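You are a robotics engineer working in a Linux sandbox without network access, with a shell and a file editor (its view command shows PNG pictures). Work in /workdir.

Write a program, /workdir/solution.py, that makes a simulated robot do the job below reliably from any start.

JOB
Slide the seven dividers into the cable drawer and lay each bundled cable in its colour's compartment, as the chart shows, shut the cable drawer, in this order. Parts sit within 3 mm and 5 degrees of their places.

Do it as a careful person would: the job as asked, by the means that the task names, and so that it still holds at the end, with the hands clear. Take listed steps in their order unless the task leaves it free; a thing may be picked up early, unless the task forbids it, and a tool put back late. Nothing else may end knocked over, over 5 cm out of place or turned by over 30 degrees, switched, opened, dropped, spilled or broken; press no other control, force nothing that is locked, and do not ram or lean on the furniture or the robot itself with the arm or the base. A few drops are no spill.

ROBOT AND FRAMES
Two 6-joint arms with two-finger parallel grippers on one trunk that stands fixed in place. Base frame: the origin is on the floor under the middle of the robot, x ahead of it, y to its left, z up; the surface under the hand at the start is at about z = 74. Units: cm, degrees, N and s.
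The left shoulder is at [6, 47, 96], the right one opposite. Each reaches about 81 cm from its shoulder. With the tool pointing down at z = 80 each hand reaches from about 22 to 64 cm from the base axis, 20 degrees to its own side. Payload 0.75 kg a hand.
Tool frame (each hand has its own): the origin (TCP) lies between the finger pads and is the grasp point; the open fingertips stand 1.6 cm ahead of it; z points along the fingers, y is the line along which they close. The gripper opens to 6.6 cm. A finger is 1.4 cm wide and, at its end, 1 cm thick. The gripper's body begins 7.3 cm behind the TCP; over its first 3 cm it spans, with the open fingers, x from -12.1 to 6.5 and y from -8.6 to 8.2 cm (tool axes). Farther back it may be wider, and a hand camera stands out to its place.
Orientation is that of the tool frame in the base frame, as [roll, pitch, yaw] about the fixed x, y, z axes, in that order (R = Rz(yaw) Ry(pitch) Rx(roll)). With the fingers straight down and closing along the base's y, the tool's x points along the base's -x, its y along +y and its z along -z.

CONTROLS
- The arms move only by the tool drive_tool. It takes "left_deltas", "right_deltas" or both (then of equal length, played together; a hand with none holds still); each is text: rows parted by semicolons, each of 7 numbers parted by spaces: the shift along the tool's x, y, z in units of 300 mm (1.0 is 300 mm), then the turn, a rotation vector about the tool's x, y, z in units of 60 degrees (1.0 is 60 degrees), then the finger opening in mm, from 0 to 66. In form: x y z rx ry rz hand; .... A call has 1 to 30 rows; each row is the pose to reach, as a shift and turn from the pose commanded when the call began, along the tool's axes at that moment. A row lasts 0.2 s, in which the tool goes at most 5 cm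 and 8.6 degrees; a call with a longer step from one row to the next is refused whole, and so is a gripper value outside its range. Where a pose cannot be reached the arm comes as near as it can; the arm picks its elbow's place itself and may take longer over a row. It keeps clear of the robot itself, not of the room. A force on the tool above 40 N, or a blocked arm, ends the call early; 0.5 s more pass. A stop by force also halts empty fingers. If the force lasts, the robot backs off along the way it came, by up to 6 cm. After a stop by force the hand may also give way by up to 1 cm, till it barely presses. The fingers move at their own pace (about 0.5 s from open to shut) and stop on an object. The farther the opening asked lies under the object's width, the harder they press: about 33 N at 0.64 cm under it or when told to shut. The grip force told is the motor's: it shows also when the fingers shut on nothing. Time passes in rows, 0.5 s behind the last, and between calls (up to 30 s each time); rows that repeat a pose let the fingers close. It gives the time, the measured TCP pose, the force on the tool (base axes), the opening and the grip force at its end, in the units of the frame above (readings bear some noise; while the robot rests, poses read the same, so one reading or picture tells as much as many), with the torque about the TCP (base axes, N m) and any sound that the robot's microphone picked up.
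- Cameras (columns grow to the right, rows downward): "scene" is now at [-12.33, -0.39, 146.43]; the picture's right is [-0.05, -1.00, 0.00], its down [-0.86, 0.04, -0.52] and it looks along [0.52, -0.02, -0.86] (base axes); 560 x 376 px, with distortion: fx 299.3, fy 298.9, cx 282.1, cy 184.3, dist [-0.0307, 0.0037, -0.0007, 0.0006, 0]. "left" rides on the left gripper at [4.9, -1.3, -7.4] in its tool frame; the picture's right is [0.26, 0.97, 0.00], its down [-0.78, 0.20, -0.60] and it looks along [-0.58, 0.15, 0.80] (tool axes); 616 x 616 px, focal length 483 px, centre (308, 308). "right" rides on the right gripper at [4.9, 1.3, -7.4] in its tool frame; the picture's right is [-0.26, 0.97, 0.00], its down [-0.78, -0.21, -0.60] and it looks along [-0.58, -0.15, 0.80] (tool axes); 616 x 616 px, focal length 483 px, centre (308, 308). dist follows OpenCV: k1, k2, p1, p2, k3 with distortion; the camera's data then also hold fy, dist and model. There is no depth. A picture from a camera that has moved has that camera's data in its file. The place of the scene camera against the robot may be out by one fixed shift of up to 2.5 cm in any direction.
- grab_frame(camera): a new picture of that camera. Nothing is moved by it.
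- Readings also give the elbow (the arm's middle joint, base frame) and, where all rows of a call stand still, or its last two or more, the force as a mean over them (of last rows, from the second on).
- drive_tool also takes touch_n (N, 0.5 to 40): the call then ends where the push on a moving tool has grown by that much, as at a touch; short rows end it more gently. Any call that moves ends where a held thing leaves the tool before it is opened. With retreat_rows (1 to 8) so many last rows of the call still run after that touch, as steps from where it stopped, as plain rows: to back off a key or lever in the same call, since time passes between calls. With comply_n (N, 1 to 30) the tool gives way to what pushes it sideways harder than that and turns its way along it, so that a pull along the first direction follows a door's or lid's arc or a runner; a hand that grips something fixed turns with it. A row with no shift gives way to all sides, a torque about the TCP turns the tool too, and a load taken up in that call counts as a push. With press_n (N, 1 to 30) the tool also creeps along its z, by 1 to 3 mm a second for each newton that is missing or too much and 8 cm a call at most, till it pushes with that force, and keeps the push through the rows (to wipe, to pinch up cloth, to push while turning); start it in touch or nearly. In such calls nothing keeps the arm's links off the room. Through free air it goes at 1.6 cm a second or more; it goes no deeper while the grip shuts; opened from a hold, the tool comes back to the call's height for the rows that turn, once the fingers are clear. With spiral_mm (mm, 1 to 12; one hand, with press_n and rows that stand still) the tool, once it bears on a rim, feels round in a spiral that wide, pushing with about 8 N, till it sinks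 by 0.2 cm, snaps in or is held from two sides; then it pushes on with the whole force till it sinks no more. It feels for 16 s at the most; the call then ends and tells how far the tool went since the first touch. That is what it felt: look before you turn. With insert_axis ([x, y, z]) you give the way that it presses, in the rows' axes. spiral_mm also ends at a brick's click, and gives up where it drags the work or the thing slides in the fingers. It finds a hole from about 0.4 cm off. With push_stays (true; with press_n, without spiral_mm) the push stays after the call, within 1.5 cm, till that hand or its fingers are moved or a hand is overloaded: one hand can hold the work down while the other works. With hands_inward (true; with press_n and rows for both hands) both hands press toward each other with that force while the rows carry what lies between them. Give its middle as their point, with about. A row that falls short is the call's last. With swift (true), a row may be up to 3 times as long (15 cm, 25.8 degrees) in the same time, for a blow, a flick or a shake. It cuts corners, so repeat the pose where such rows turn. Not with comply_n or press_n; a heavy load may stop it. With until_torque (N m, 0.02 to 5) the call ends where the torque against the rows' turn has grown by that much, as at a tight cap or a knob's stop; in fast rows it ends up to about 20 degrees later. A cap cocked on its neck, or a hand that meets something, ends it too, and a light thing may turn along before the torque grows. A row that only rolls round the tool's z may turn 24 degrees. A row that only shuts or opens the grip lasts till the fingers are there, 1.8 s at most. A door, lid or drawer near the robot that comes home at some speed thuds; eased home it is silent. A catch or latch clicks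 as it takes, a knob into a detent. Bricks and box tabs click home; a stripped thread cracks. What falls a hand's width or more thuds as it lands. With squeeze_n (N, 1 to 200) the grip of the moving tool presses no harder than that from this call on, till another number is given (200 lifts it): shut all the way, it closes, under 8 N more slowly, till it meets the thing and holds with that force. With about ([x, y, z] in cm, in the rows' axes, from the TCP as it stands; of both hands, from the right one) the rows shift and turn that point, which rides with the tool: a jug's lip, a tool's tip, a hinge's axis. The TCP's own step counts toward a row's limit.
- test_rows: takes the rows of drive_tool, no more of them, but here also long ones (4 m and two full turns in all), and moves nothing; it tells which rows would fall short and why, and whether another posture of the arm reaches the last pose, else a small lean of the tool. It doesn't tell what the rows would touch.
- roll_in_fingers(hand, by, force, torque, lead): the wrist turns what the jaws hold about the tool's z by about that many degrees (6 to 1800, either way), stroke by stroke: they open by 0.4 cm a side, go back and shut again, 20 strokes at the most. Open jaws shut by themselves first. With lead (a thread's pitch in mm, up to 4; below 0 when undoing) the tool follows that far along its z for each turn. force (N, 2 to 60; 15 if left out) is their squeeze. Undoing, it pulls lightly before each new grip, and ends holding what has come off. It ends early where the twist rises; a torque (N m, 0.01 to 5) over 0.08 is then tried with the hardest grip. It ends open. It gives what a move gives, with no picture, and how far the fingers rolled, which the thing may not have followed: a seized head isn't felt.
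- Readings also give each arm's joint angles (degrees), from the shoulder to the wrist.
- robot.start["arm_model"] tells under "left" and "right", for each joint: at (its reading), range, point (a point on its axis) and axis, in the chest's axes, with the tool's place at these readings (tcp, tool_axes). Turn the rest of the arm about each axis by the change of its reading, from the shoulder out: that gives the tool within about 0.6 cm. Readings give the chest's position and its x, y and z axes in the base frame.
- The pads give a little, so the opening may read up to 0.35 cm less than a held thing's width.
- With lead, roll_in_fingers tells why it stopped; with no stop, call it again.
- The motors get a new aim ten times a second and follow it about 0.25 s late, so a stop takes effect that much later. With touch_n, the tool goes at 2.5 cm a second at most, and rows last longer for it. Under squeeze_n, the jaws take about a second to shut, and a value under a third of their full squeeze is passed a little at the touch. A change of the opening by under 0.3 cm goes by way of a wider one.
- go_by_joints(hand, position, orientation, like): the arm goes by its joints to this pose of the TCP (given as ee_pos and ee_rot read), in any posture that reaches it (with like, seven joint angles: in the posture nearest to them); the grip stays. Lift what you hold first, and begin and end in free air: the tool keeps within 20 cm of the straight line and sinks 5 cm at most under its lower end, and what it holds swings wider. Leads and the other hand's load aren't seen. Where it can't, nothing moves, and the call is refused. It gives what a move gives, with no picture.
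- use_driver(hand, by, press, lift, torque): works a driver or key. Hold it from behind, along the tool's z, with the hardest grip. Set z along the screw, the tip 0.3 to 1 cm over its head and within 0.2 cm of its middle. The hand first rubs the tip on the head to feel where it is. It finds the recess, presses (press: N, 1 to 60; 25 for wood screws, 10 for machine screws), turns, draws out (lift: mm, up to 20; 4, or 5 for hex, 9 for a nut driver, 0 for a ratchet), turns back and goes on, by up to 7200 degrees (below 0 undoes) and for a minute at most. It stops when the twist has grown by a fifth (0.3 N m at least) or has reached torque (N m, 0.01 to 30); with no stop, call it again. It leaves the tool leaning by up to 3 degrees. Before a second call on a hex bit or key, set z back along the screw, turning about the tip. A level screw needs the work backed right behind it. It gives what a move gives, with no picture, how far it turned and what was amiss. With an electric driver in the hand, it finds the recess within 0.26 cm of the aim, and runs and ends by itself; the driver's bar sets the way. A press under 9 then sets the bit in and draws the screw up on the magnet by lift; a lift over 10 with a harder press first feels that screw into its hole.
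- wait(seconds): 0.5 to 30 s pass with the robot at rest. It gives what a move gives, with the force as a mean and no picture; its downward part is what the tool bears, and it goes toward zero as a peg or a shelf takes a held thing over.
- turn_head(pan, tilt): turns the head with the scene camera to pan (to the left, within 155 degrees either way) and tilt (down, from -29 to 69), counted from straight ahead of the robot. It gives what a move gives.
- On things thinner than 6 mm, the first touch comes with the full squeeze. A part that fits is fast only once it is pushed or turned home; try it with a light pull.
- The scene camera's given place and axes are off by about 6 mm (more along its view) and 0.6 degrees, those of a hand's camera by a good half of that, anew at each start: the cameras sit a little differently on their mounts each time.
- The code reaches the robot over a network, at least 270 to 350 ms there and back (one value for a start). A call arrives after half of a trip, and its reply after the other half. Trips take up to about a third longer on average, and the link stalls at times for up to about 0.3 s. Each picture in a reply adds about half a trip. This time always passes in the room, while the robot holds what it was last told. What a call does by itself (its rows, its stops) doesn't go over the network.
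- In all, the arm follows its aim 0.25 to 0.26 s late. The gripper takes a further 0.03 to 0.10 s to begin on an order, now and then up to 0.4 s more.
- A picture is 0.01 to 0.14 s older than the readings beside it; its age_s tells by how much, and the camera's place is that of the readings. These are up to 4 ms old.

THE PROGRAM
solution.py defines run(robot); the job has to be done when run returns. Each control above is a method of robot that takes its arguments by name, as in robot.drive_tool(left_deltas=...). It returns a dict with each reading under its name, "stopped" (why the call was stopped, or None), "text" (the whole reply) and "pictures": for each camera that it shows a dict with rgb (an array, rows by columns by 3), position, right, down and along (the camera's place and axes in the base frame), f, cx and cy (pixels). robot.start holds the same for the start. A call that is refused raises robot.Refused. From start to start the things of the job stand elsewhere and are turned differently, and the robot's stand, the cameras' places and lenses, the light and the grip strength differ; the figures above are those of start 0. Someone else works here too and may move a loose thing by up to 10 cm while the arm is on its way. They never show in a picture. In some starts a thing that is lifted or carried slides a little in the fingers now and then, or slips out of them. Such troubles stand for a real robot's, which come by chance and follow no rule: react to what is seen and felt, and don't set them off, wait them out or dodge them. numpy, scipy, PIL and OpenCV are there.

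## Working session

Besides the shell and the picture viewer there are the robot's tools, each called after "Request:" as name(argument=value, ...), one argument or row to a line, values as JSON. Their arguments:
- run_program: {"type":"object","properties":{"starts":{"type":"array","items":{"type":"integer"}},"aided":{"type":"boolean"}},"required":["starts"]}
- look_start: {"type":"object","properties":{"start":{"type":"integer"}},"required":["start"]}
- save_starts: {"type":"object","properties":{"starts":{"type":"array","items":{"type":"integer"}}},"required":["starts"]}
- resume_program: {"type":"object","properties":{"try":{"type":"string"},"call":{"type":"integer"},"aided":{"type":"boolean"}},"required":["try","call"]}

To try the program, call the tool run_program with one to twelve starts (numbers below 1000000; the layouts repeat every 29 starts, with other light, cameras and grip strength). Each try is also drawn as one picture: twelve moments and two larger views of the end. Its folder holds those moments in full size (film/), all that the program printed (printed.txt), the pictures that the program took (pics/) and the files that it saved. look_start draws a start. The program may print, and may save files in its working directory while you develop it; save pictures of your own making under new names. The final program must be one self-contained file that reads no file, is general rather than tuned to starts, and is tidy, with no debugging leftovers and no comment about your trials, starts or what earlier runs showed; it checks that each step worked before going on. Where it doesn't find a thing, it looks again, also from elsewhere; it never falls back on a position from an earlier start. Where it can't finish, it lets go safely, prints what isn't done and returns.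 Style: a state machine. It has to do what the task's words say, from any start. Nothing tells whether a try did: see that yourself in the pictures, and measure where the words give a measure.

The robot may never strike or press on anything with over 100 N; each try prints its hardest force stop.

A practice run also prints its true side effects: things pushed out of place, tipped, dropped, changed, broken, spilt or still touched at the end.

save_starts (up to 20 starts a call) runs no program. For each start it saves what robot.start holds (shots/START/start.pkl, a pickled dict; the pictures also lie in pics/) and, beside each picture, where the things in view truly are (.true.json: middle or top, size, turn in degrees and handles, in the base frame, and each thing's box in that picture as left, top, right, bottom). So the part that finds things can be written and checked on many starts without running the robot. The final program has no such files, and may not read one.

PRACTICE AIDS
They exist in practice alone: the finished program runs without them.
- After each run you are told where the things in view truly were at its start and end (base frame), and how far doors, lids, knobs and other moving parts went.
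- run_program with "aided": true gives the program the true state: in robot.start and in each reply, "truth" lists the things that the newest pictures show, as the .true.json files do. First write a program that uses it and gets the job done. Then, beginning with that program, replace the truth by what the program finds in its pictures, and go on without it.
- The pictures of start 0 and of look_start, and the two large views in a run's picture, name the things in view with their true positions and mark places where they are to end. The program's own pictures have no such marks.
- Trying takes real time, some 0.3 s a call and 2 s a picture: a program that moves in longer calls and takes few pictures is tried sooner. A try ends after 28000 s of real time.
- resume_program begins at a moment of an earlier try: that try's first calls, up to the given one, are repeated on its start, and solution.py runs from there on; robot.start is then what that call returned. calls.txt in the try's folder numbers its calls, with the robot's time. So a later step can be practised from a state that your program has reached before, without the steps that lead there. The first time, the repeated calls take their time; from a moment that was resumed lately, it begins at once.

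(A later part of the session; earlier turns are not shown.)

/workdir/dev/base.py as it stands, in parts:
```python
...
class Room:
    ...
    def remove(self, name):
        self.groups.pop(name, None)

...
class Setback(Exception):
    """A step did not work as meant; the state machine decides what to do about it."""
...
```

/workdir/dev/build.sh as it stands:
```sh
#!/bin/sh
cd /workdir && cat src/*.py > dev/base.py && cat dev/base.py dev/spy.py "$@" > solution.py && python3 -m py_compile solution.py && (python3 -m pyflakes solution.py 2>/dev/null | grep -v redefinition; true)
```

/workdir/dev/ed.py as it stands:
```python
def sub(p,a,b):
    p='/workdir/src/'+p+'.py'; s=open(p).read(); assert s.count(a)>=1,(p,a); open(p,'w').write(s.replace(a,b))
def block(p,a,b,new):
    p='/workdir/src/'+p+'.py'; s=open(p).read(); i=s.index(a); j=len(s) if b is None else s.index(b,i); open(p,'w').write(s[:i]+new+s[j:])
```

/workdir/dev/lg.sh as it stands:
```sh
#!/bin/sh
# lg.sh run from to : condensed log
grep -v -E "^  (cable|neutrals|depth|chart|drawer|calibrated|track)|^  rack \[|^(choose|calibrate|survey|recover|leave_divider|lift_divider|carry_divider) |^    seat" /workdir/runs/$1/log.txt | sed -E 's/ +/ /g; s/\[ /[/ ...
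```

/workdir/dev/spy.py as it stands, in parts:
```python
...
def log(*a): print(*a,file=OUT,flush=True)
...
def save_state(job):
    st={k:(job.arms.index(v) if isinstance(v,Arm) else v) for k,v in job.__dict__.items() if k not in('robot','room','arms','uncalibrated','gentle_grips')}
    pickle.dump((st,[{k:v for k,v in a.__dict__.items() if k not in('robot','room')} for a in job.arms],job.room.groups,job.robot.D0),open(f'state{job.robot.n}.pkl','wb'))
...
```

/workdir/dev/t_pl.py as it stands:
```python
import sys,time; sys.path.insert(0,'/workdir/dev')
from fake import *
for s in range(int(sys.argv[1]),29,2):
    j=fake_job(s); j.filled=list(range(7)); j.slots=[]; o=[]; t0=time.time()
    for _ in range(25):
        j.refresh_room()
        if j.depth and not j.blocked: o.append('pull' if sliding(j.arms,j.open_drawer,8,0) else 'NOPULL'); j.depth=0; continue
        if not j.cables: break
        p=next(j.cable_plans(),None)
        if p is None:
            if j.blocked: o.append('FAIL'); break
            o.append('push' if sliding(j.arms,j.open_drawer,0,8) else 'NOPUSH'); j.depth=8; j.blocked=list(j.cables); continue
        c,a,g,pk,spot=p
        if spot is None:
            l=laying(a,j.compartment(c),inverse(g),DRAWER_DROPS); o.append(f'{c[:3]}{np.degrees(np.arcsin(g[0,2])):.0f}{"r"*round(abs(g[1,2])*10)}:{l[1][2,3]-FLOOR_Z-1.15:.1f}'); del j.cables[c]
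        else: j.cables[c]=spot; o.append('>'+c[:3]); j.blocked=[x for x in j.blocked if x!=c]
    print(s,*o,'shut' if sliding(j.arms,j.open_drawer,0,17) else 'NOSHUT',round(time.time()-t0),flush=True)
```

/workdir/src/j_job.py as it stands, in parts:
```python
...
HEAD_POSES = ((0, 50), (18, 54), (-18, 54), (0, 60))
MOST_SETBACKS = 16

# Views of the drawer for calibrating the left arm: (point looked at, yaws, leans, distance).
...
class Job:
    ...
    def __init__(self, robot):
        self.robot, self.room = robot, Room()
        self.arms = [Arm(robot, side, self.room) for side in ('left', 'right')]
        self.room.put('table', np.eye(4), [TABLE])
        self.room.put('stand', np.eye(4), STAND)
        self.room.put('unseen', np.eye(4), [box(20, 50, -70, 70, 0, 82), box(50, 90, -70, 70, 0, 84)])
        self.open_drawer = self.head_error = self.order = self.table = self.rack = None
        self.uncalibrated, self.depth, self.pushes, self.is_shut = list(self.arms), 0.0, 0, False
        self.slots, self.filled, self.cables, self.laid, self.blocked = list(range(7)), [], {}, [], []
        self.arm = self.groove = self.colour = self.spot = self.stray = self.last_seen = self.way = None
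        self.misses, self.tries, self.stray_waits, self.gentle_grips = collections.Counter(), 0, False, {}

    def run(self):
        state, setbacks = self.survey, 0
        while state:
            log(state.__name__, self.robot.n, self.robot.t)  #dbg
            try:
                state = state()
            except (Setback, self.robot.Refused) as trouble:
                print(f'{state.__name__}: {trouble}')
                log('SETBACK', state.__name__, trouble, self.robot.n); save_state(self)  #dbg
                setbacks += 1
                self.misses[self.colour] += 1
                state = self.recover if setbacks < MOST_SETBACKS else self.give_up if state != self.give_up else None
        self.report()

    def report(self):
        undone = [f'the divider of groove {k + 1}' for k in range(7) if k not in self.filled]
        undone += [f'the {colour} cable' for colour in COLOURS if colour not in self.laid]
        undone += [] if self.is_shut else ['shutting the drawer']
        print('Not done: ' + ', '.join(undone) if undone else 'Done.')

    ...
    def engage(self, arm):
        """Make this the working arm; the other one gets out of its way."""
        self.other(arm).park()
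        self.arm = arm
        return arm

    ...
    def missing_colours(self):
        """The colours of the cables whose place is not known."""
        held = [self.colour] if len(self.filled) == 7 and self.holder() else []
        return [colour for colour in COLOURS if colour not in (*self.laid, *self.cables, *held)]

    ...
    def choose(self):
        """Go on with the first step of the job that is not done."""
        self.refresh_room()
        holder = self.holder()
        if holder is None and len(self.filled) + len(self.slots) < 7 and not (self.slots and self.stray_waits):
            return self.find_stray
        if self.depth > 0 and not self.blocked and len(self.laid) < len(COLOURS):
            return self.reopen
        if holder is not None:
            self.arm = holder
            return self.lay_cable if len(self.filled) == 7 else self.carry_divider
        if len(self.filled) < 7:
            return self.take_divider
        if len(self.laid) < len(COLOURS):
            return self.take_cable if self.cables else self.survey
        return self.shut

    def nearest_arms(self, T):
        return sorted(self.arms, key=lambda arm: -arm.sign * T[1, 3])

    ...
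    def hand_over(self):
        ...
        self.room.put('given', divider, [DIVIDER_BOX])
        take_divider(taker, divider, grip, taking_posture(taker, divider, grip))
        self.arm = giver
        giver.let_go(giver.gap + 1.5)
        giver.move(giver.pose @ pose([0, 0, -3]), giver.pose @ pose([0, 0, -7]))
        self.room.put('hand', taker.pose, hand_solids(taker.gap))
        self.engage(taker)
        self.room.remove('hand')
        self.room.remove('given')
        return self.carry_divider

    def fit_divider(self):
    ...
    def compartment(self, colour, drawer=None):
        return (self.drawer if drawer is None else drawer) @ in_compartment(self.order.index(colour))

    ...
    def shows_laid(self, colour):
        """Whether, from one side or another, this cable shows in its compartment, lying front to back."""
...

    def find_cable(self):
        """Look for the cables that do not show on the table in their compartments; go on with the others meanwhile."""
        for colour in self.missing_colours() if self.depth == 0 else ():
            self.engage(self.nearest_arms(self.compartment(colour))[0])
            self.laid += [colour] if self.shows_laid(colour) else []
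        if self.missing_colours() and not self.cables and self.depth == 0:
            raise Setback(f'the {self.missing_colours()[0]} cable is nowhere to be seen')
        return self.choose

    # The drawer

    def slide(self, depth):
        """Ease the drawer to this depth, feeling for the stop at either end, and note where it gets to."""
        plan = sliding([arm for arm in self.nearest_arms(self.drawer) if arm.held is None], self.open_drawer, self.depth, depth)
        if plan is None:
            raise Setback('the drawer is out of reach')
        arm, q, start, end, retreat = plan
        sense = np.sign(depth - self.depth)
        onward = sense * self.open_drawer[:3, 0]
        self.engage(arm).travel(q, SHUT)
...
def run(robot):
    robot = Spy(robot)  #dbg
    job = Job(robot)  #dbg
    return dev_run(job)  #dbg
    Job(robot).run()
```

```bash
cd /workdir && python3 - <<'E'
import sys; sys.path.insert(0,'dev')
from ed import *
sub('j_job',"MOST_SETBACKS = 16\n","MOST_SETBACKS, MOST_ROUNDS = 18, 120\n")
block('j_job','    def run(self):','    def report(','''    def run(self):
        state = self.survey
        while state:
            log(state.__name__, self.robot.n, self.robot.t)  #dbg
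            try:
                state = state()
            except Exception as trouble:
                print(f'{state.__name__}: {trouble}')
                log('SETBACK', state.__name__, trouble, self.robot.n); save_state(self); note_bug(trouble)  #dbg
                self.setbacks += 1
                self.misses[self.colour] += 1
                state = self.recover if self.setbacks < MOST_SETBACKS + 3 else None
        self.report()

''')
sub('j_job',"        self.misses, self.tries, self.stray_waits, self.gentle_grips = collections.Counter(), 0, False, {}\n","        self.rounds, self.setbacks, self.misses, self.tries = 0, 0, collections.Counter(), 0\n        self.stray_waits, self.gentle_grips = False, {}\n")
sub('j_job',"""        self.room.remove('given')
        return self.survey
""","""        self.room.remove('given')
        return self.survey if self.setbacks < MOST_SETBACKS else self.give_up
""")
sub('j_job',"""        holder = self.holder()
        if holder is None and len""","""        self.rounds += 1
        if self.rounds > MOST_ROUNDS:
            return self.give_up
        holder = self.holder()
        if holder is None and len""")
block('j_job','    def find_cable(self):','    # The drawer\n\n    def slide','''    def find_cable(self):
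        """Look in their compartments for the cables that do not show on the table; go on with the others meanwhile."""
        self.blocked = [colour for colour in self.blocked if colour in self.cables]
        if self.depth > 0:
            return self.choose
        for colour in self.missing_colours():
            self.engage(self.nearest_arms(self.compartment(colour))[0])
            self.laid += [colour] if self.shows_laid(colour) else []
        if self.missing_colours() and not self.cables:
            raise Setback(f'the {self.missing_colours()[0]} cable is nowhere to be seen')
        return self.choose

''')
open('dev/spy.py','a').write('''def note_bug(t):
    import traceback
    if not isinstance(t,Setback): log('BUG',traceback.format_exc()); print('BUG')
''')
E
sh dev/lg.sh 030_start91 1 2000 200 | grep -B16 -A22 "lost what" | cut -c1-230;  echo ======; sh dev/lg.sh 030_start98 1 2000 200 | grep -B12 -A22 "lost what"| cut -c1-230
```

```text
 sight 141 [-7.31 -0.2 6.49] [7.59 -0.29 6.33] True true [0. 6. 0. 0. 0.] F [-8.5 -3. 3.3]
 held [-0.03 0.01 -0.02 -0. -0.45 -0.09] 217 0.97
 sight 143 [-7.3 -0.09 4.84] [7.6 -0.13 4.75] True true [0.1 -0.2 4.7 0. 0.3] F [1.3 0.6 4.3]
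 held [-0.06 -0. 0.06 -0.13 -0.15 0.06] 189 0.99
 sight 145 [-7.36 0. 2.7] [7.53 0. 2.62] False true [0. 0. 2.5 0. 0.3] F [1. -0.5 5.]
check_divider 148 336.9
 DIVIDER 6 right [-0.14 0.04] true [-0.1 0. 0. 0. 0.]
take_divider 150 339.8
 rack 5 [0. 0.2 0.] 0.76 true [-0.07 0.28 0. 1.59]
 take 154 [0.13 0.2 -0.09 0.2 0.64 1.13] 439 0.94 true [-0.2 0.09 0.08 0.45]
 hand [-0.04 0.01 -0.03 0.08 -0.27 0.64]
 gap 0.29 0.4 True
 held [0.45 0.03 0.8 -2.94 8.1 -1.43] 132 0.64
hand_over 160 359.9
 pass right [37.8 0. 86.] [-90. 20. 0.] [55.9 28.54 125.24 -2.81 -47.67 105.62]
 !! 161 drive_tool 9] stopped in row 3 (right hand): the held thing left the tool
SETBACK hand_over the right hand lost what it held 161
find_stray 167 373.4
 guess [35.12 -44.11 76.82] [179.8 -0.64 6.] 0.89 17.9 15292
 STRAY 173 [35.12 -44.11 76.82] [179.8 -0.64 6.] true (([36.7, -44.7, 76.6]), ([-0.05, 0.05, -0.22]), -83.0, 0, [74.6, 78.6])
take_stray 173 393.0
 stray grip right [-3.95 0. 0.8 0. 152. 0.] 0.4 [0. 0. 1.4 0. 0. 1.4 -1. 0. 4.6]
 take 175 [0.16 -0.12 -0.06 -1.55 0.84 -0.17] 321 0.69 true [-0.21 0.18 -0.16 0.76]
 hand [0.07 -0.07 0.09 -0.1 -0.11 0.36]
 gap 0.32 0.4 False
 held [0.17 -0.01 0.07 -0.14 -0.69 0.27] 219 0.98
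hand_over 181 417.6
 pass right [37.8 0. 86.] [-90. 20. 0.] [51.57 33.05 122.67 -17.39 -55.83 111.58]
 held [0.02 0.03 -0.22 0.48 -0.24 -0.03] 217 0.97
 take 186 [-0.16 -0.29 0.45 0.68 -0.36 -0.22] 448 0.95 true [0.22 -0.09 -0.03 87.35]
 route 1.8 1 10 [7.91 3.1]
 take 188 [0.06 0.06 0.04 0.25 -0. -0.04] 396 0.93 true [0.16 -0.14 -0.07 87.35]
 hand [0.07 -0.04 0.04 0.35 -0.05 0.]
 gap 0.3 0.4 False
 held [0.03 -0.02 -0.03 -0.18 -0.3 -0.28] 200 1.0
 route 1.8 2 20 [4.65 1.72]
fit_divider 197 464.3
 held [-0.01 0. 0.03 -0.01 -0.44 0.18] 200 1.0
 sight 199 [-8.55 0.19 7.31] [6.35 0.22 7.08] True true [-1.1 0.2 7.1 0. 0.3] F [2. -2.3 4.1]
======
 sight 158 [-7.42 -0.12 6.29] [7.48 -0.2 6.15] True true [0. 6. 0. 0. 0.] F [-7.2 4.3 3.8]
 held [0.01 0. 0.01 -0.01 0.12 -0.06] 157 0.99
 sight 160 [-7.4 0.01 5.] [7.5 -0.06 4.84] True true [0.1 0. 4.7 0. 0.4] F [2.1 0. 4.4]
 held [-0.03 0.02 0.08 0.14 -0.21 -0.11] 139 0.98
 sight 162 [-7.45 0.01 2.61] [7.45 -0.08 2.54] False true None F [2.1 -1.1 4.9]
check_divider 165 380.6
 DIVIDER 1 left [-0.07 0.01] true None
take_divider 167 383.7
 rack 4 [0. 0. -1.] 0.86 true None
 take 172 [-0.05 -0.08 -0. -0.01 -0.21 1.67] 448 0.95 true None
 hand [0.11 -0.06 0.05 0.05 0.32 -0.31]
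 gap 0.28 0.4 True
SETBACK lift_divider the right hand lost what it held 176
find_stray 183 416.8
 guess [39.73 -23.01 76.76] [179.8 -0.16 13.13] 0.92 18.1 17180
 STRAY 189 [39.73 -23.01 76.76] [179.8 -0.16 13.13] true None
take_stray 189 436.6
 stray grip right [-3.95 0. 0.8 0. 152. 0.] 0.4 [0. 0. 1.4 0. 0. 1.4 -1. 0. 4.6]
 take 191 [0.03 0.16 -0.14 0.09 -0.17 -0.1] 426 0.97 true None
 hand [-0. 0.04 0.03 -0.16 -0.21 -0.05]
 gap 0.28 0.4 False
 held [0.05 0.1 -0.44 1.19 1.42 0.04] 160 0.84
hand_over 196 459.7
 pass right [36.12 0. 86.] [-90. 0. -30.] [35.76 43.28 110.2 -51.43 -74.04 -70.76]
 held [-0.02 -0.08 0.43 -0.75 1.6 0.58] 168 0.84
 take 203 [-0.13 -0.02 0.09 -0.58 -2.83 -0.26] 443 0.93 true None
 route 1.8 0 7 [7.32 1.18]
 take 205 [-0.02 -0.01 -0.02 0.15 0.06 0.08] 350 0.95 true None
 hand [0.03 -0.15 -0.01 0.24 0.55 0.12]
 gap 0.29 0.4 False
 held [-0.06 -0.05 0.05 -0.39 -1.24 -0.] 157 0.99
 route 1.8 2 20 [4.28 1.72]
fit_divider 214 513.8
 held [0.02 0.01 0.04 0.05 0.45 -0.07] 154 0.96
 sight 216 [-8.67 0.08 7.34] [6.22 0.05 7.02] True true None F [-0.9 0.3 2.5]
```

```bash
cd /workdir && sh dev/mk.sh; (python3 dev/t_pl.py 0 > /tmp/a0 2>&1 & python3 dev/t_pl.py 1 > /tmp/a1 2>&1; wait); sort -n /tmp/a0 /tmp/a1 | grep -E "^(3|4|5|12|16|22|24|20) |FAIL|NO|Error"; cat dev/build.sh dev/final.sh; sh dev/build.sh; python3 -m pyflakes solution.py 2>&1 | head; python3 -c "import solution" ; rm -f log.txt dump.pkl
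```

```text
3 whi20:1.0 bla20:1.0 blu20:1.0 gre38:1.6 >gre gre20:1.0 >yel yel50r:3.0 >pin pin32:1.4 >red red20:1.0 shut 14
4 blu26:1.2 gre26:1.2 pin20:1.0 >whi whi26:1.2 >bla bla44:2.0 >yel yel20:1.0 push >gre >red pull gre44:2.0 >red red20:1.0 shut 26
5 whi32:1.4 bla20:1.0 blu20:1.0 gre38:1.6 >gre gre20:1.0 >yel yel50r:3.0 >pin pin32:1.4 >red red20:1.0 shut 15
12 whi38:1.6 blu26:1.2 pin20:1.0 >gre gre44:2.0 >bla bla44:2.0 >gre gre20:1.0 >yel yel20:1.0 >red red20:1.0 shut 23
16 whi20:1.0 gre20:1.0 bla32:1.4 blu26:1.2 gre32:1.4 yel32:1.4 >red red20:1.0 push >pin pull pin20:1.0 shut 17
20 whi20:1.0 gre20:1.0 bla20:1.0 blu20:1.0 gre20:1.0 yel44:2.0 >pin pin20:1.0 >red red20:1.0 shut 14
22 whi20:1.0 bla32:1.4 blu26:1.2 pin20:1.0 red20:1.0 >gre gre20:1.0 >yel yel20:1.0 push >gre pull gre20:1.0 shut 18
24 whi20:1.0 gre20:1.0 bla20:1.0 blu20:1.0 gre38:1.6 >yel yel50r:3.0 >red red20:1.0 push >pin pull pin32:1.4 shut 22
#!/bin/sh
cd /workdir && cat src/*.py > dev/base.py && cat dev/base.py dev/spy.py "$@" > solution.py && python3 -m py_compile solution.py && (python3 -m pyflakes solution.py 2>/dev/null | grep -v redefinition; true)
#!/bin/sh
# tidy build: the sources without the lines that are marked for development
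cd /workdir && cat src/*.py | grep -v '#dbg$' | python3 -c "
import sys,re
s=sys.stdin.read(); s=re.sub(r'\n{4,}','\n\n\n',s).rstrip()+'\n'; open('solution.py','w').write(s)" && python3 -m py_compile solution.py && (python3 -m pyflakes solution.py 2>/dev/null; true)
python3.13: No module named pyflakes
```

Request:
run_program(
  starts=[118,121,122,123,126,128,130,131,132,138],
)

```text
start 118: the program ran to its end; ended at 1033 s after 457 calls; force stops 0; side effects: none; picture: runs/031_start118/film.png
truly, at the start (base frame, cm): divider middle [36.4, -31.4, 76.6], turned -82.0 degrees; divider middle [36.8, -34.5, 76.6], turned -82.0 degrees; divider middle [37.3, -37.5, 76.6], turned -82.0 degrees; divider middle [37.7, -40.6, 76.6], turned -82.0 degrees; divider middle [38.2, -43.7, 76.6], turned -82.0 degrees; divider middle [38.7, -46.7, 76.6], turned -82.0 degrees; divider middle [39.1, -49.8, 76.6], turned -82.0 degrees; bundled cable middle [38.7, -5.6, 75.1], turned -167.0 degrees; bundled cable middle [38.5, -21.6, 75.1], turned -17.0 degrees; bundled cable middle [38.3, 29.7, 75.1], turned 7.0 degrees; bundled cable middle [35.4, -11.5, 75.1], turned -177.0 degrees; bundled cable middle [40.2, 5.5, 75.1], turned -21.0 degrees; bundled cable middle [29.2, 12.8, 75.1], turned 82.0 degrees; bundled cable middle [39.7, 18.7, 75.1], turned -58.0 degrees; bundled cable middle [45.2, 40.2, 75.1], turned 158.0 degrees; cable drawer middle [53.4, -6.5, 77.1], slid to 17.0 (shut 0.0, open 17.0)
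truly, at the end (base frame, cm): bundled cable middle [71.8, -27.4, 76.9], turned -179.0 degrees; cable drawer middle [70.4, -6.5, 77.1], slid to -0.0 (shut 0.0, open 17.0); slotted block middle [37.7, -40.5, 74.9], turned -83.0 degrees; gadget plug middle [44.5, 64.7, 74.4], turned -90.0 degrees
truly, parts that move: cable drawer slides from 0 (shut) to 170 (open) mm: 170 at the start, -0 to 170 on the way, -0 at the end
Done.

start 121: the program ran to its end; ended at 1163 s after 514 calls; force stops 0; side effects: none; picture: runs/031_start121/film.png
truly, at the start (base frame, cm): divider middle [41.2, -15.8, 76.6], turned -103.0 degrees; divider middle [40.5, -18.9, 76.6], turned -103.0 degrees; divider middle [39.8, -21.9, 76.6], turned -103.0 degrees; divider middle [39.1, -24.9, 76.6], turned -103.0 degrees; divider middle [38.5, -27.9, 76.6], turned -103.0 degrees; divider middle [37.8, -31.0, 76.6], turned -103.0 degrees; divider middle [37.1, -34.0, 76.6], turned -103.0 degrees; bundled cable middle [46.1, 7.8, 75.1], turned 8.0 degrees; bundled cable middle [36.7, -6.5, 75.1], turned -162.0 degrees; bundled cable middle [34.9, 39.3, 75.1], turned 136.0 degrees; bundled cable middle [34.9, 8.4, 75.1], turned 109.0 degrees; bundled cable middle [41.3, 22.8, 75.1], turned 3.0 degrees; bundled cable middle [49.3, 44.4, 75.1], turned 14.0 degrees; bundled cable middle [45.6, 15.4, 75.1], turned -169.0 degrees; bundled cable middle [43.0, 29.1, 75.1], turned -15.0 degrees; cable drawer middle [58.4, 8.5, 77.1], slid to 17.0 (shut 0.0, open 17.0)
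truly, at the end (base frame, cm): 
truly, parts that move: cable drawer slides from 0 (shut) to 170 (open) mm: 170 at the start, 7.4 to 170 on the way, 7.4 at the end
Done.

start 122: the program ran to its end; ended at 1246 s after 532 calls; force stops 0; side effects: none; picture: runs/031_start122/film.png
truly, at the start (base frame, cm): divider middle [38.3, -15.4, 76.6], turned -82.0 degrees; divider middle [38.7, -18.5, 76.6], turned -82.0 degrees; divider middle [39.1, -21.6, 76.6], turned -82.0 degrees; divider middle [39.5, -24.7, 76.6], turned -82.0 degrees; divider middle [39.9, -27.7, 76.6], turned -82.0 degrees; divider middle [40.3, -30.8, 76.6], turned -82.0 degrees; divider middle [40.8, -33.9, 76.6], turned -82.0 degrees; bundled cable middle [34.0, 19.4, 75.1], turned -154.0 degrees; bundled cable middle [38.8, -7.5, 75.1], turned 24.0 degrees; bundled cable middle [46.4, 42.0, 75.1], turned 85.0 degrees; bundled cable middle [46.3, 7.9, 75.1], turned 163.0 degrees; bundled cable middle [33.4, 51.0, 75.1], turned 111.0 degrees; bundled cable middle [35.4, 36.7, 75.1], turned 149.0 degrees; bundled cable middle [43.6, 18.7, 75.1], turned -97.0 degrees; bundled cable middle [49.5, 28.2, 75.1], turned -88.0 degrees; cable drawer middle [58.4, 8.5, 77.1], slid to 17.0 (shut 0.0, open 17.0)
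truly, at the end (base frame, cm): 
truly, parts that move: cable drawer slides from 0 (shut) to 170 (open) mm: 170 at the start, 25.1 to 170 on the way, 25.1 at the end
Done.

start 123: the program ran to its end; ended at 1067 s after 463 calls; force stops 0; side effects: none; picture: runs/031_start123/film.png
truly, at the start (base frame, cm): divider middle [34.9, -30.5, 76.6], turned -81.0 degrees; divider middle [35.5, -33.6, 76.6], turned -81.0 degrees; divider middle [36.0, -36.6, 76.6], turned -81.0 degrees; divider middle [36.5, -39.7, 76.6], turned -81.0 degrees; divider middle [37.0, -42.7, 76.6], turned -81.0 degrees; divider middle [37.5, -45.8, 76.6], turned -81.0 degrees; divider middle [38.0, -48.9, 76.6], turned -81.0 degrees; bundled cable middle [38.3, -1.2, 75.1], turned 35.0 degrees; bundled cable middle [31.9, -18.6, 75.1], turned -13.0 degrees; bundled cable middle [34.9, 36.0, 75.1], turned 158.0 degrees; bundled cable middle [43.2, -18.8, 75.1], turned -107.0 degrees; bundled cable middle [36.0, 11.8, 75.1], turned 29.0 degrees; bundled cable middle [34.8, 23.1, 75.1], turned 101.0 degrees; bundled cable middle [27.7, -5.4, 75.1], turned -100.0 degrees; bundled cable middle [54.3, 29.8, 75.1], turned 154.0 degrees; cable drawer middle [53.4, -6.5, 77.1], slid to 17.0 (shut 0.0, open 17.0)
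truly, at the end (base frame, cm): bundled cable middle [71.7, -26.7, 76.9], turned 179.0 degrees; cable drawer middle [70.4, -6.5, 77.1], slid to -0.0 (shut 0.0, open 17.0); slotted block middle [36.4, -39.3, 74.9], turned -83.0 degrees; gadget plug middle [44.5, 64.7, 74.4], turned -90.0 degrees
truly, parts that move: cable drawer slides from 0 (shut) to 170 (open) mm: 170 at the start, -0 to 170 on the way, -0 at the end
Done.

start 126: the program ran to its end; ended at 1070 s after 473 calls; force stops 0; side effects: none; picture: runs/031_start126/film.png
truly, at the start (base frame, cm): divider middle [32.4, -19.2, 76.6], turned -65.0 degrees; divider middle [33.7, -22.0, 76.6], turned -65.0 degrees; divider middle [35.1, -24.8, 76.6], turned -65.0 degrees; divider middle [36.4, -27.6, 76.6], turned -65.0 degrees; divider middle [37.7, -30.4, 76.6], turned -65.0 degrees; divider middle [39.0, -33.2, 76.6], turned -65.0 degrees; divider middle [40.4, -36.0, 76.6], turned -65.0 degrees; bundled cable middle [37.5, 5.5, 75.1], turned -11.0 degrees; bundled cable middle [36.1, -10.1, 75.1], turned -13.0 degrees; bundled cable middle [41.7, 45.7, 75.1], turned 160.0 degrees; bundled cable middle [32.2, -2.8, 75.1], turned 173.0 degrees; bundled cable middle [40.9, 15.9, 75.1], turned 177.0 degrees; bundled cable middle [33.4, 37.5, 75.1], turned -11.0 degrees; bundled cable middle [28.4, 13.8, 75.1], turned 97.0 degrees; bundled cable middle [31.8, 25.5, 75.1], turned 38.0 degrees; cable drawer middle [53.4, 3.5, 77.1], slid to 17.0 (shut 0.0, open 17.0)
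truly, at the end (base frame, cm): bundled cable middle [71.9, -17.2, 76.9], turned 0.0 degrees; cable drawer middle [70.4, 3.5, 77.1], slid to -0.0 (shut 0.0, open 17.0); slotted block middle [36.3, -27.1, 74.9], turned -66.0 degrees
truly, parts that move: cable drawer slides from 0 (shut) to 170 (open) mm: 170 at the start, -0 to 170 on the way, -0 at the end
Done.

start 128: the program ran to its end; ended at 1038 s after 481 calls; force stops 0; side effects: none; picture: runs/031_start128/film.png
truly, at the start (base frame, cm): divider middle [42.0, -35.0, 76.6], turned -68.0 degrees; divider middle [43.1, -37.9, 76.6], turned -68.0 degrees; divider middle [44.2, -40.8, 76.6], turned -68.0 degrees; divider middle [45.4, -43.7, 76.6], turned -68.0 degrees; divider middle [46.5, -46.5, 76.6], turned -68.0 degrees; divider middle [47.7, -49.4, 76.6], turned -68.0 degrees; divider middle [48.8, -52.3, 76.6], turned -68.0 degrees; bundled cable middle [39.7, -9.3, 75.1], turned 171.0 degrees; bundled cable middle [45.8, -26.3, 75.1], turned 7.0 degrees; bundled cable middle [31.4, 33.3, 75.1], turned 66.0 degrees; bundled cable middle [41.4, -18.9, 75.1], turned 6.0 degrees; bundled cable middle [45.3, 7.7, 75.1], turned 4.0 degrees; bundled cable middle [36.8, 15.1, 75.1], turned 18.0 degrees; bundled cable middle [35.0, -0.4, 75.1], turned -26.0 degrees; bundled cable middle [41.3, 29.7, 75.1], turned -135.0 degrees; cable drawer middle [58.4, -11.5, 77.1], slid to 17.0 (shut 0.0, open 17.0)
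truly, at the end (base frame, cm): bundled cable middle [76.6, -32.3, 76.9], turned -178.0 degrees; cable drawer middle [75.4, -11.5, 77.1], slid to -0.0 (shut 0.0, open 17.0); slotted block middle [45.2, -43.1, 74.9], turned -70.0 degrees; gadget plug middle [49.5, 59.6, 74.4], turned -90.0 degrees
truly, parts that move: cable drawer slides from 0 (shut) to 170 (open) mm: 170 at the start, -0 to 170 on the way, -0 at the end
Done.

start 130: the program ran to its end; ended at 1099 s after 487 calls; force stops 0; side effects: none; picture: runs/031_start130/film.png
truly, at the start (base frame, cm): divider middle [36.3, -28.4, 76.6], turned -87.0 degrees; divider middle [36.4, -31.5, 76.6], turned -87.0 degrees; divider middle [36.6, -34.6, 76.6], turned -87.0 degrees; divider middle [36.7, -37.7, 76.6], turned -87.0 degrees; divider middle [36.9, -40.8, 76.6], turned -87.0 degrees; divider middle [37.0, -43.9, 76.6], turned -87.0 degrees; divider middle [37.1, -46.9, 76.6], turned -87.0 degrees; bundled cable middle [39.9, 8.4, 75.1], turned -139.0 degrees; bundled cable middle [29.3, -8.3, 75.1], turned 62.0 degrees; bundled cable middle [31.4, 31.5, 75.1], turned 16.0 degrees; bundled cable middle [35.3, -22.8, 75.1], turned 177.0 degrees; bundled cable middle [40.8, 44.3, 75.1], turned 7.0 degrees; bundled cable middle [32.7, 23.8, 75.1], turned 18.0 degrees; bundled cable middle [34.4, 0.5, 75.1], turned 175.0 degrees; bundled cable middle [51.7, 21.4, 75.1], turned 150.0 degrees; cable drawer middle [53.4, -6.5, 77.1], slid to 17.0 (shut 0.0, open 17.0)
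truly, at the end (base frame, cm): 
truly, parts that move: cable drawer slides from 0 (shut) to 170 (open) mm: 170 at the start, 27.9 to 170 on the way, 27.9 at the end
take_cable: the right arm was held up on its way
take_cable: the right arm was held up on its way
take_cable: the fingers missed the cable
take_cable: the fingers missed the cable
Done.

start 131: the program ran to its end; ended at 1521 s after 712 calls; force stops 0; side effects: none; picture: runs/031_start131/film.png
truly, at the start (base frame, cm): divider middle [33.3, -8.2, 76.6], turned -64.0 degrees; divider middle [34.7, -10.9, 76.6], turned -64.0 degrees; divider middle [36.1, -13.7, 76.6], turned -64.0 degrees; divider middle [37.4, -16.5, 76.6], turned -64.0 degrees; divider middle [38.8, -19.3, 76.6], turned -64.0 degrees; divider middle [40.2, -22.1, 76.6], turned -64.0 degrees; divider middle [41.6, -24.8, 76.6], turned -64.0 degrees; bundled cable middle [32.7, 15.2, 75.1], turned -170.0 degrees; bundled cable middle [39.5, 1.6, 75.1], turned 8.0 degrees; bundled cable middle [47.5, 57.4, 75.1], turned 19.0 degrees; bundled cable middle [36.9, 7.7, 75.1], turned 170.0 degrees; bundled cable middle [30.7, 27.2, 75.1], turned 180.0 degrees; bundled cable middle [45.0, 45.4, 75.1], turned 3.0 degrees; bundled cable middle [33.6, 20.5, 75.1], turned 180.0 degrees; bundled cable middle [39.7, 35.8, 75.1], turned 4.0 degrees; cable drawer middle [53.4, 13.5, 77.1], slid to 17.0 (shut 0.0, open 17.0)
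truly, at the end (base frame, cm): 
truly, parts that move: cable drawer slides from 0 (shut) to 170 (open) mm: 170 at the start, 170 to 170 on the way, 170 at the end
hand_over: the left arm cannot get there
take_cable: the white cable is not where it was
take_cable: the white cable is not where it was
take_cable: the white cable is not where it was
take_cable: the white cable is not where it was
take_cable: the white cable is not where it was
find_cable: the black cable is nowhere to be seen
find_cable: the black cable is nowhere to be seen
find_cable: the black cable is nowhere to be seen
find_cable: the black cable is nowhere to be seen
find_cable: the black cable is nowhere to be seen
find_cable: the black cable is nowhere to be seen
find_cable: the black cable is nowhere to be seen
find_cable: the black cable is nowhere to be seen
find_cable: the black cable is nowhere to be seen
find_cable: the black cable is nowhere to be seen
find_cable: the black cable is nowhere to be seen
find_cable: the black cable is nowhere to be seen
Not done: the black cable, shutting the drawer

start 132: the program ran to its end; ended at 1087 s after 470 calls; force stops 0; side effects: none; picture: runs/031_start132/film.png
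truly, at the start (base frame, cm): divider middle [33.5, -21.6, 76.6], turned -75.0 degrees; divider middle [34.4, -24.6, 76.6], turned -75.0 degrees; divider middle [35.2, -27.6, 76.6], turned -75.0 degrees; divider middle [36.0, -30.6, 76.6], turned -75.0 degrees; divider middle [36.8, -33.6, 76.6], turned -75.0 degrees; divider middle [37.6, -36.6, 76.6], turned -75.0 degrees; divider middle [38.4, -39.6, 76.6], turned -75.0 degrees; bundled cable middle [32.8, -6.7, 75.1], turned -168.0 degrees; bundled cable middle [29.5, 4.4, 75.1], turned -58.0 degrees; bundled cable middle [34.1, 30.4, 75.1], turned 147.0 degrees; bundled cable middle [40.2, -14.4, 75.1], turned 174.0 degrees; bundled cable middle [41.2, 13.1, 75.1], turned 48.0 degrees; bundled cable middle [29.7, 16.9, 75.1], turned -100.0 degrees; bundled cable middle [43.6, -4.3, 75.1], turned -105.0 degrees; bundled cable middle [40.8, 43.2, 75.1], turned 122.0 degrees; cable drawer middle [53.4, -6.5, 77.1], slid to 17.0 (shut 0.0, open 17.0)
truly, at the end (base frame, cm): bundled cable middle [71.7, -27.3, 76.9], turned -1.0 degrees; cable drawer middle [70.4, -6.5, 77.1], slid to -0.0 (shut 0.0, open 17.0); slotted block middle [35.9, -30.7, 74.9], turned -76.0 degrees; gadget plug middle [44.5, 64.7, 74.4], turned -90.0 degrees
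truly, parts that move: cable drawer slides from 0 (shut) to 170 (open) mm: 170 at the start, -0 to 170 on the way, -0 at the end
Done.

start 138: the program ran to its end; ended at 1076 s after 453 calls; force stops 0; side effects: none; picture: runs/031_start138/film.png
truly, at the start (base frame, cm): divider middle [35.9, -29.8, 76.6], turned -90.0 degrees; divider middle [35.9, -32.9, 76.6], turned -90.0 degrees; divider middle [36.0, -36.0, 76.6], turned -90.0 degrees; divider middle [36.0, -39.1, 76.6], turned -90.0 degrees; divider middle [36.0, -42.2, 76.6], turned -90.0 degrees; divider middle [36.0, -45.3, 76.6], turned -90.0 degrees; divider middle [36.1, -48.4, 76.6], turned -90.0 degrees; bundled cable middle [34.5, -4.0, 75.1], turned -177.0 degrees; bundled cable middle [43.2, -18.9, 75.1], turned 113.0 degrees; bundled cable middle [31.7, 43.8, 75.1], turned 27.0 degrees; bundled cable middle [32.5, -12.5, 75.1], turned -167.0 degrees; bundled cable middle [44.5, 11.3, 75.1], turned 88.0 degrees; bundled cable middle [36.1, 26.0, 75.1], turned -150.0 degrees; bundled cable middle [34.6, 1.2, 75.1], turned -176.0 degrees; bundled cable middle [32.6, 9.0, 75.1], turned -173.0 degrees; cable drawer middle [53.4, -6.5, 77.1], slid to 17.0 (shut 0.0, open 17.0)
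truly, at the end (base frame, cm): bundled cable middle [72.2, -9.3, 76.9], turned -3.0 degrees; cable drawer middle [70.4, -6.5, 77.1], slid to -0.0 (shut 0.0, open 17.0); slotted block middle [36.1, -38.6, 74.9], turned -91.0 degrees; gadget plug middle [44.5, 64.7, 74.4], turned -90.0 degrees
truly, parts that move: cable drawer slides from 0 (shut) to 170 (open) mm: 170 at the start, -0 to 170 on the way, -0 at the end
take_divider: no divider is where it was expected
Done.
```

```bash
cd /workdir; for s in 118 123 130 122 121; do echo == $s; grep -E "felt|slid|depth" runs/031_start$s/log.txt | tail -9 | cut -c1-100; tail -13 runs/031_start$s/calls.txt | cut -c1-60 | awk '{printf "%s %s %s | ", $1,$2,$3}'; echo; ls runs/031_start$s/film | tr '\n' ' '; ls runs/031_start$s/pics | wc -l; done; python3 - <<'E'
from PIL import Image, ImageDraw
import glob
ims=[]
for s in (118,123,130,122):
    f=sorted(glob.glob(f'runs/031_start{s}/pics/*scene.png'),key=lambda f:int(f.split('/')[-1].split('_')[0]))[-1]
    a=Image.open(f).convert('RGB'); x=190 if s!=122 else 140
    a=a.crop((x,60,x+230,190)).resize((920,520),Image.LANCZOS); ImageDraw.Draw(a).text((5,5),str(s),fill=(0,255,0)); ims.append(a)
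o=Image.new('RGB',(1840,1040))
for i,a in enumerate(ims): o.paste(a,(i%2*920,i//2*520))
o.save('dev/v.png')
E
```

```text
== 118
  depth -0.10000000000000037 0.8694619147449336
  felt 0.4 -0.29102129755886674 [-11.2  -7.2   5.8]
  felt 0.8 0.10894371345548988 [-14.8  -7.5   7.2]
  felt 1.2000000000000002 0.1261306603160451 [-21.9 -11.4   9.1]
  slid 17.0 short -0.1261306603160451 F [-21.9 -11.4   9.1]
  depth 16.3 0.7921733053808526
445 997.2 s | 446 998.9 s | 447 1004.4 s | 448 1008.0 s | 449 1010.9 s | 450 1014.0 s | 451 1017.0 s | 452 1018.7 s | 453 1020.5 s | 454 1028.9 s | 455 1030.9 s | 456 1032.2 s | 457 1032.5 s | 
00_0s.png 01_44s.png 02_74s.png 03_128s.png 04_183s.png 05_263s.png 06_328s.png 07_453s.png 08_643s.png 09_847s.png 10_942s.png 11_1033s.png 248
== 123
  felt 2.4 1.2748656773837523 [7.9 1.3 5.6]
  felt 2.8000000000000003 1.2813238260342696 [14.7  3.7  4.5]
  felt 3.2 1.5388013460736976 [19.1  8.2 -1.8]
  slid 0.0 short -1.5388013460736976 F [19.1  8.2 -1.8]
  felt 0.4 -0.22385023383734565 [-12.8  -7.9   5. ]
  felt 0.8 0.04848319173353029 [-19.5 -11.7   9.2]
  felt 1.2000000000000002 0.06409496565856562 [-25.  -11.   10.2]
  slid 17.0 short -0.06409496565856562 F [-25.  -11.   10.2]
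  depth 16.1 0.9382250174703004
451 1027.3 s | 452 1034.8 s | 453 1036.4 s | 454 1041.7 s | 455 1045.4 s | 456 1048.0 s | 457 1051.0 s | 458 1054.1 s | 459 1055.9 s | 460 1057.8 s | 461 1065.0 s | 462 1066.4 s | 463 1066.8 s | 
00_0s.png 01_46s.png 02_88s.png 03_123s.png 04_175s.png 05_261s.png 06_366s.png 07_514s.png 08_713s.png 09_838s.png 10_983s.png 11_1067s.png 252
== 130
  felt 2.4 1.2196731647190096 [5.  1.6 6.4]
  felt 2.8000000000000003 1.207411442154652 [15.1  8.6  4.8]
  felt 3.2 1.506632105668671 [18.4 10.9 -2. ]
  slid 0.0 short -1.506632105668671 F [18.4 10.9 -2. ]
  felt 0.4 -0.2763956445536388 [-13.8  -7.6   5.2]
  felt 0.8 -0.11195149048451268 [-12.5  -6.8   4.4]
  felt 1.2000000000000002 -0.0017392433761583687 [-23.  -12.7   8.6]
  slid 17.0 short 0.0017392433761583687 F [-23.  -12.7   8.6]
  depth 16.2 0.7603074772886094
475 1060.0 s | 476 1065.9 s | 477 1067.5 s | 478 1072.9 s | 479 1076.9 s | 480 1079.7 s | 481 1082.5 s | 482 1085.5 s | 483 1087.1 s | 484 1095.7 s | 485 1096.9 s | 486 1098.2 s | 487 1098.5 s | 
00_0s.png 01_45s.png 02_88s.png 03_137s.png 04_205s.png 05_287s.png 06_452s.png 07_633s.png 08_770s.png 09_885s.png 10_1036s.png 11_1099s.png 264
== 122
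  felt 2.4 1.3842591226416858 [ 7.9 -2.4  4.3]
  felt 2.8000000000000003 1.353127515107719 [14.  -4.2  3.8]
  felt 3.2 1.64076256691803 [16.4 -5.8 -3.2]
  slid 0.0 short -1.64076256691803 F [16.4 -5.8 -3.2]
  felt 0.4 -0.13453342095237023 [-9.8  3.9  4.4]
  felt 0.8 0.021981607813298283 [-18.9  10.1   6.6]
  felt 1.2000000000000002 0.0293950090248181 [-29.1  14.    9. ]
  slid 17.0 short -0.0293950090248181 F [-29.1  14.    9. ]
  depth 16.2 0.8048916841369673
520 1206.0 s | 521 1212.0 s | 522 1213.7 s | 523 1219.2 s | 524 1222.9 s | 525 1225.6 s | 526 1228.3 s | 527 1231.3 s | 528 1233.2 s | 529 1235.1 s | 530 1243.5 s | 531 1244.9 s | 532 1245.2 s | 
00_0s.png 01_38s.png 02_97s.png 03_151s.png 04_210s.png 05_302s.png 06_468s.png 07_649s.png 08_803s.png 09_944s.png 10_1173s.png 11_1246s.png 284
== 121
  felt 2.4 1.0320007962110527 [16.1 -7.8  4.9]
  felt 2.8000000000000003 1.309293261266989 [14.7 -4.4 -3.1]
  felt 3.2 1.3302785353655768 [15.6 -7.   9.2]
  slid 0.0 short -1.3302785353655768 F [15.6 -7.   9.2]
  felt 0.4 -0.5882897871178411 [-15.    8.1   4.4]
  felt 0.8 -0.3098826027855025 [-12.1   5.3   5.2]
  felt 1.2000000000000002 -0.12310997049040505 [-23.8  11.4   9. ]
  slid 17.0 short 0.12310997049040505 F [-23.8  11.4   9. ]
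  depth 16.2 0.7537386443046822
502 1124.6 s | 503 1126.2 s | 504 1131.7 s | 505 1135.8 s | 506 1139.5 s | 507 1143.5 s | 508 1147.8 s | 509 1149.5 s | 510 1151.1 s | 511 1158.7 s | 512 1161.1 s | 513 1162.5 s | 514 1162.8 s | 
00_0s.png 01_37s.png 02_82s.png 03_141s.png 04_209s.png 05_296s.png 06_415s.png 07_572s.png 08_753s.png 09_932s.png 10_1090s.png 11_1163s.png 276
```

View /workdir/dev/v.png

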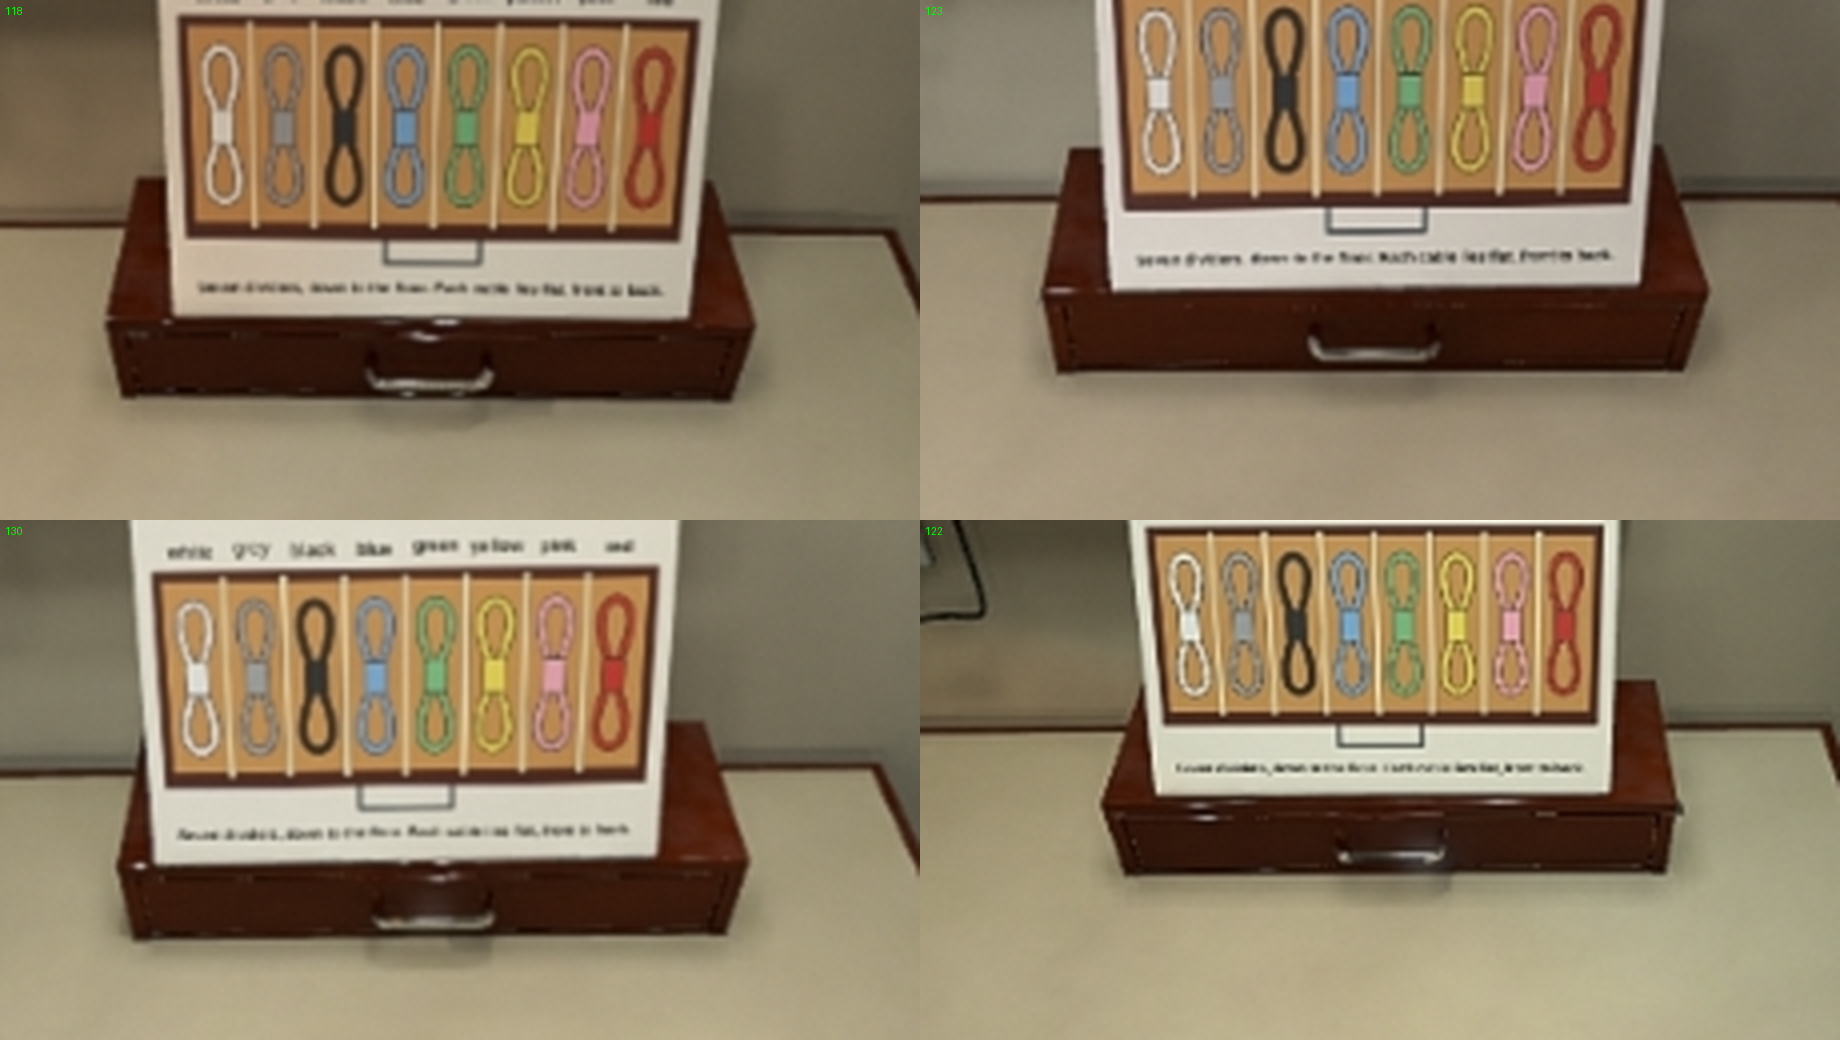

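```bash
cd /workdir && grep -E "^  (cable (white|grey|black)|neutrals)|SETBACK|plan |sight [a-z]|CABLE" runs/031_start131/log.txt | sed -E 's/ +/ /g' | cut -c1-130 | head -90
```

```text
 cable white [39.4 0.6] 12 0.94
 cable grey [32.8 14.1] 6 0.9
 cable black [28. 63.6] 138 0.8
 cable white [47.2 40.5] 18 0.84
 neutrals [-0.14 0.15 0.07 -0.01] [0.94 0.9 0.8 0.84]
SETBACK hand_over the left arm cannot get there 171
 cable white [39.7 0.6] 12 0.94
 cable grey [32.8 14.1] 6 0.91
 cable black [28. 63.6] 138 0.79
 cable white [47.8 40.8] 18 0.8
 neutrals [-0.15 0.15 0.09 0.03] [0.94 0.91 0.79 0.8 ]
 plan white left [ 0. -0.43] [ 0.34 0. -0.94] 4.8 spot None
 sight white 295 [ 6.5 6.6 -28. ] 0.14 true None
SETBACK take_cable the white cable is not where it was 295
 cable white [39.7 0.6] 12 0.92
 cable grey [32.8 14.1] 6 0.9
 cable black [28. 63.3] 138 0.81
 cable white [47.5 40.5] 18 0.77
 neutrals [-0.15 0.15 0.09 0.02] [0.92 0.9 0.81 0.77]
 cable black [33.4 13.8] 6 0.89
 cable black [37.3 48.9] 126 0.7
 neutrals [0.23 0.03] [0.89 0.7 ]
 cable black [33.1 14.7] 6 0.91
 cable black [33.4 55.8] 132 0.45
 neutrals [0.2 0.07] [0.91 0.45]
 cable black [33.1 14.1] 6 0.86
 cable black [40.3 47.1] 48 0.59
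 neutrals [0.18 0.04] [0.86 0.59]
 plan white left [ 0. -0.43] [ 0.34 0. -0.94] 4.8 spot None
 sight white 309 [ 5.7 6.6 -28. ] 0.15 true None
SETBACK take_cable the white cable is not where it was 309
 cable white [39.4 0.6] 12 0.93
 cable grey [32.8 14.1] 6 0.91
 cable black [47.8 40.5] 30 0.76
 cable white [29.8 61.5] 144 0.76
 neutrals [-0.2 0.2 0.09 0.08] [0.93 0.91 0.76 0.76]
 cable black [33.4 13.8] 6 0.91
 cable black [37.3 48.9] 120 0.75
 neutrals [0.22 0.03] [0.91 0.75]
 cable black [33.1 14.7] 12 0.89
 cable black [33.1 53.7] 90 0.46
 neutrals [0.2 0.01] [0.89 0.46]
 cable black [33.1 14.4] 6 0.89
 cable black [36.7 49.2] 120 0.71
 neutrals [0.21 0.02] [0.89 0.71]
 plan grey left [ 0. -0.43] [ 0.34 0. -0.94] 4.8 spot None
 sight grey 323 [ 1.2 -0.3 0. ] 0.73 true None
 CABLE grey left [-1.4 0.1 -1. ] 0.77 true None
 plan blue left [ 0. -0.43] [ 0.34 0. -0.94] 4.8 spot None
 sight blue 339 [ 0.2 -0.1 3. ] 0.64 true None
 CABLE blue left [0.1 0.2 1. ] 0.47 true None
 plan green left [ 0. -0.43] [ 0.34 0. -0.94] 4.8 spot None
 sight green 355 [ 0.6 -0.1 0. ] 0.72 true None
 CABLE green left [ 0.2 -0.2 4. ] 0.67 true None
 plan yellow left [ 0. -0.39] [ 0.53 0. -0.85] 3.7 spot None
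 sight yellow 372 [-0.1 0.2 -6. ] 0.72 true None
 CABLE yellow left [ 0.5 0.1 -2. ] 0.73 true None
 plan white left [ 0. -0.39] [ 0.53 0. -0.85] 3.7 spot None
 sight white 389 [ 3.8 5.5 25. ] 0.05 true None
SETBACK take_cable the white cable is not where it was 389
 cable white [32.8 14.1] 6 0.93
 cable black [34.6 53.1] 120 0.64
 cable white [40.3 43.5] 120 0.64
 neutrals [0.18 0.07 0.02] [0.93 0.64 0.64]
 cable black [33.1 13.8] 6 0.9
 cable black [38.8 43.5] 120 0.81
 neutrals [0.19 0.03] [0.9 0.81]
 cable black [32.8 14.7] 6 0.91
 cable black [39.4 43.5] 120 0.68
 neutrals [0.19 0.03] [0.91 0.68]
 cable black [33.4 14.4] 6 0.91
 cable black [39.1 43.8] 120 0.67
 neutrals [0.21 0.03] [0.91 0.67]
 plan pink left [ 0. -0.45] [ 0.26 0. -0.97] 4.8 spot [34.17 0. ]
 sight pink 403 [0.3 0.1 0. ] 0.69 true None
 plan pink right [ 0. -0.39] [ 0.53 0. -0.85] 4.8 spot None
 sight pink 417 [0.7 0.4 2. ] 0.7 true None
 CABLE pink right [-0.2 0.6 -3. ] 0.41 true None
 plan red left [ 0. -0.45] [ 0.26 0. -0.97] 4.8 spot [34.17 0. ]
 sight red 434 [ 0.2 -0.1 0. ] 0.7 true None
 plan red right [ 0. -0.43] [ 0.34 0. -0.94] 4.8 spot None
 sight red 448 [0.5 0.3 0. ] 0.69 true None
 CABLE red right [-0.1 0.1 -2. ] 0.55 true None
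 plan white left [ 0. -0.41] [ 0.44 0. -0.9 ] 4.8 spot None
 sight white 465 [ 8.6 -2.4 -28. ] 0.27 true None
SETBACK take_cable the white cable is not where it was 465
 cable white [33.1 14.4] 12 0.89
 cable black [36.4 49.8] 120 0.69
 cable white [42.4 40.5] 126 0.71
 neutrals [0.17 0.02 0.14] [0.89 0.69 0.71]
```

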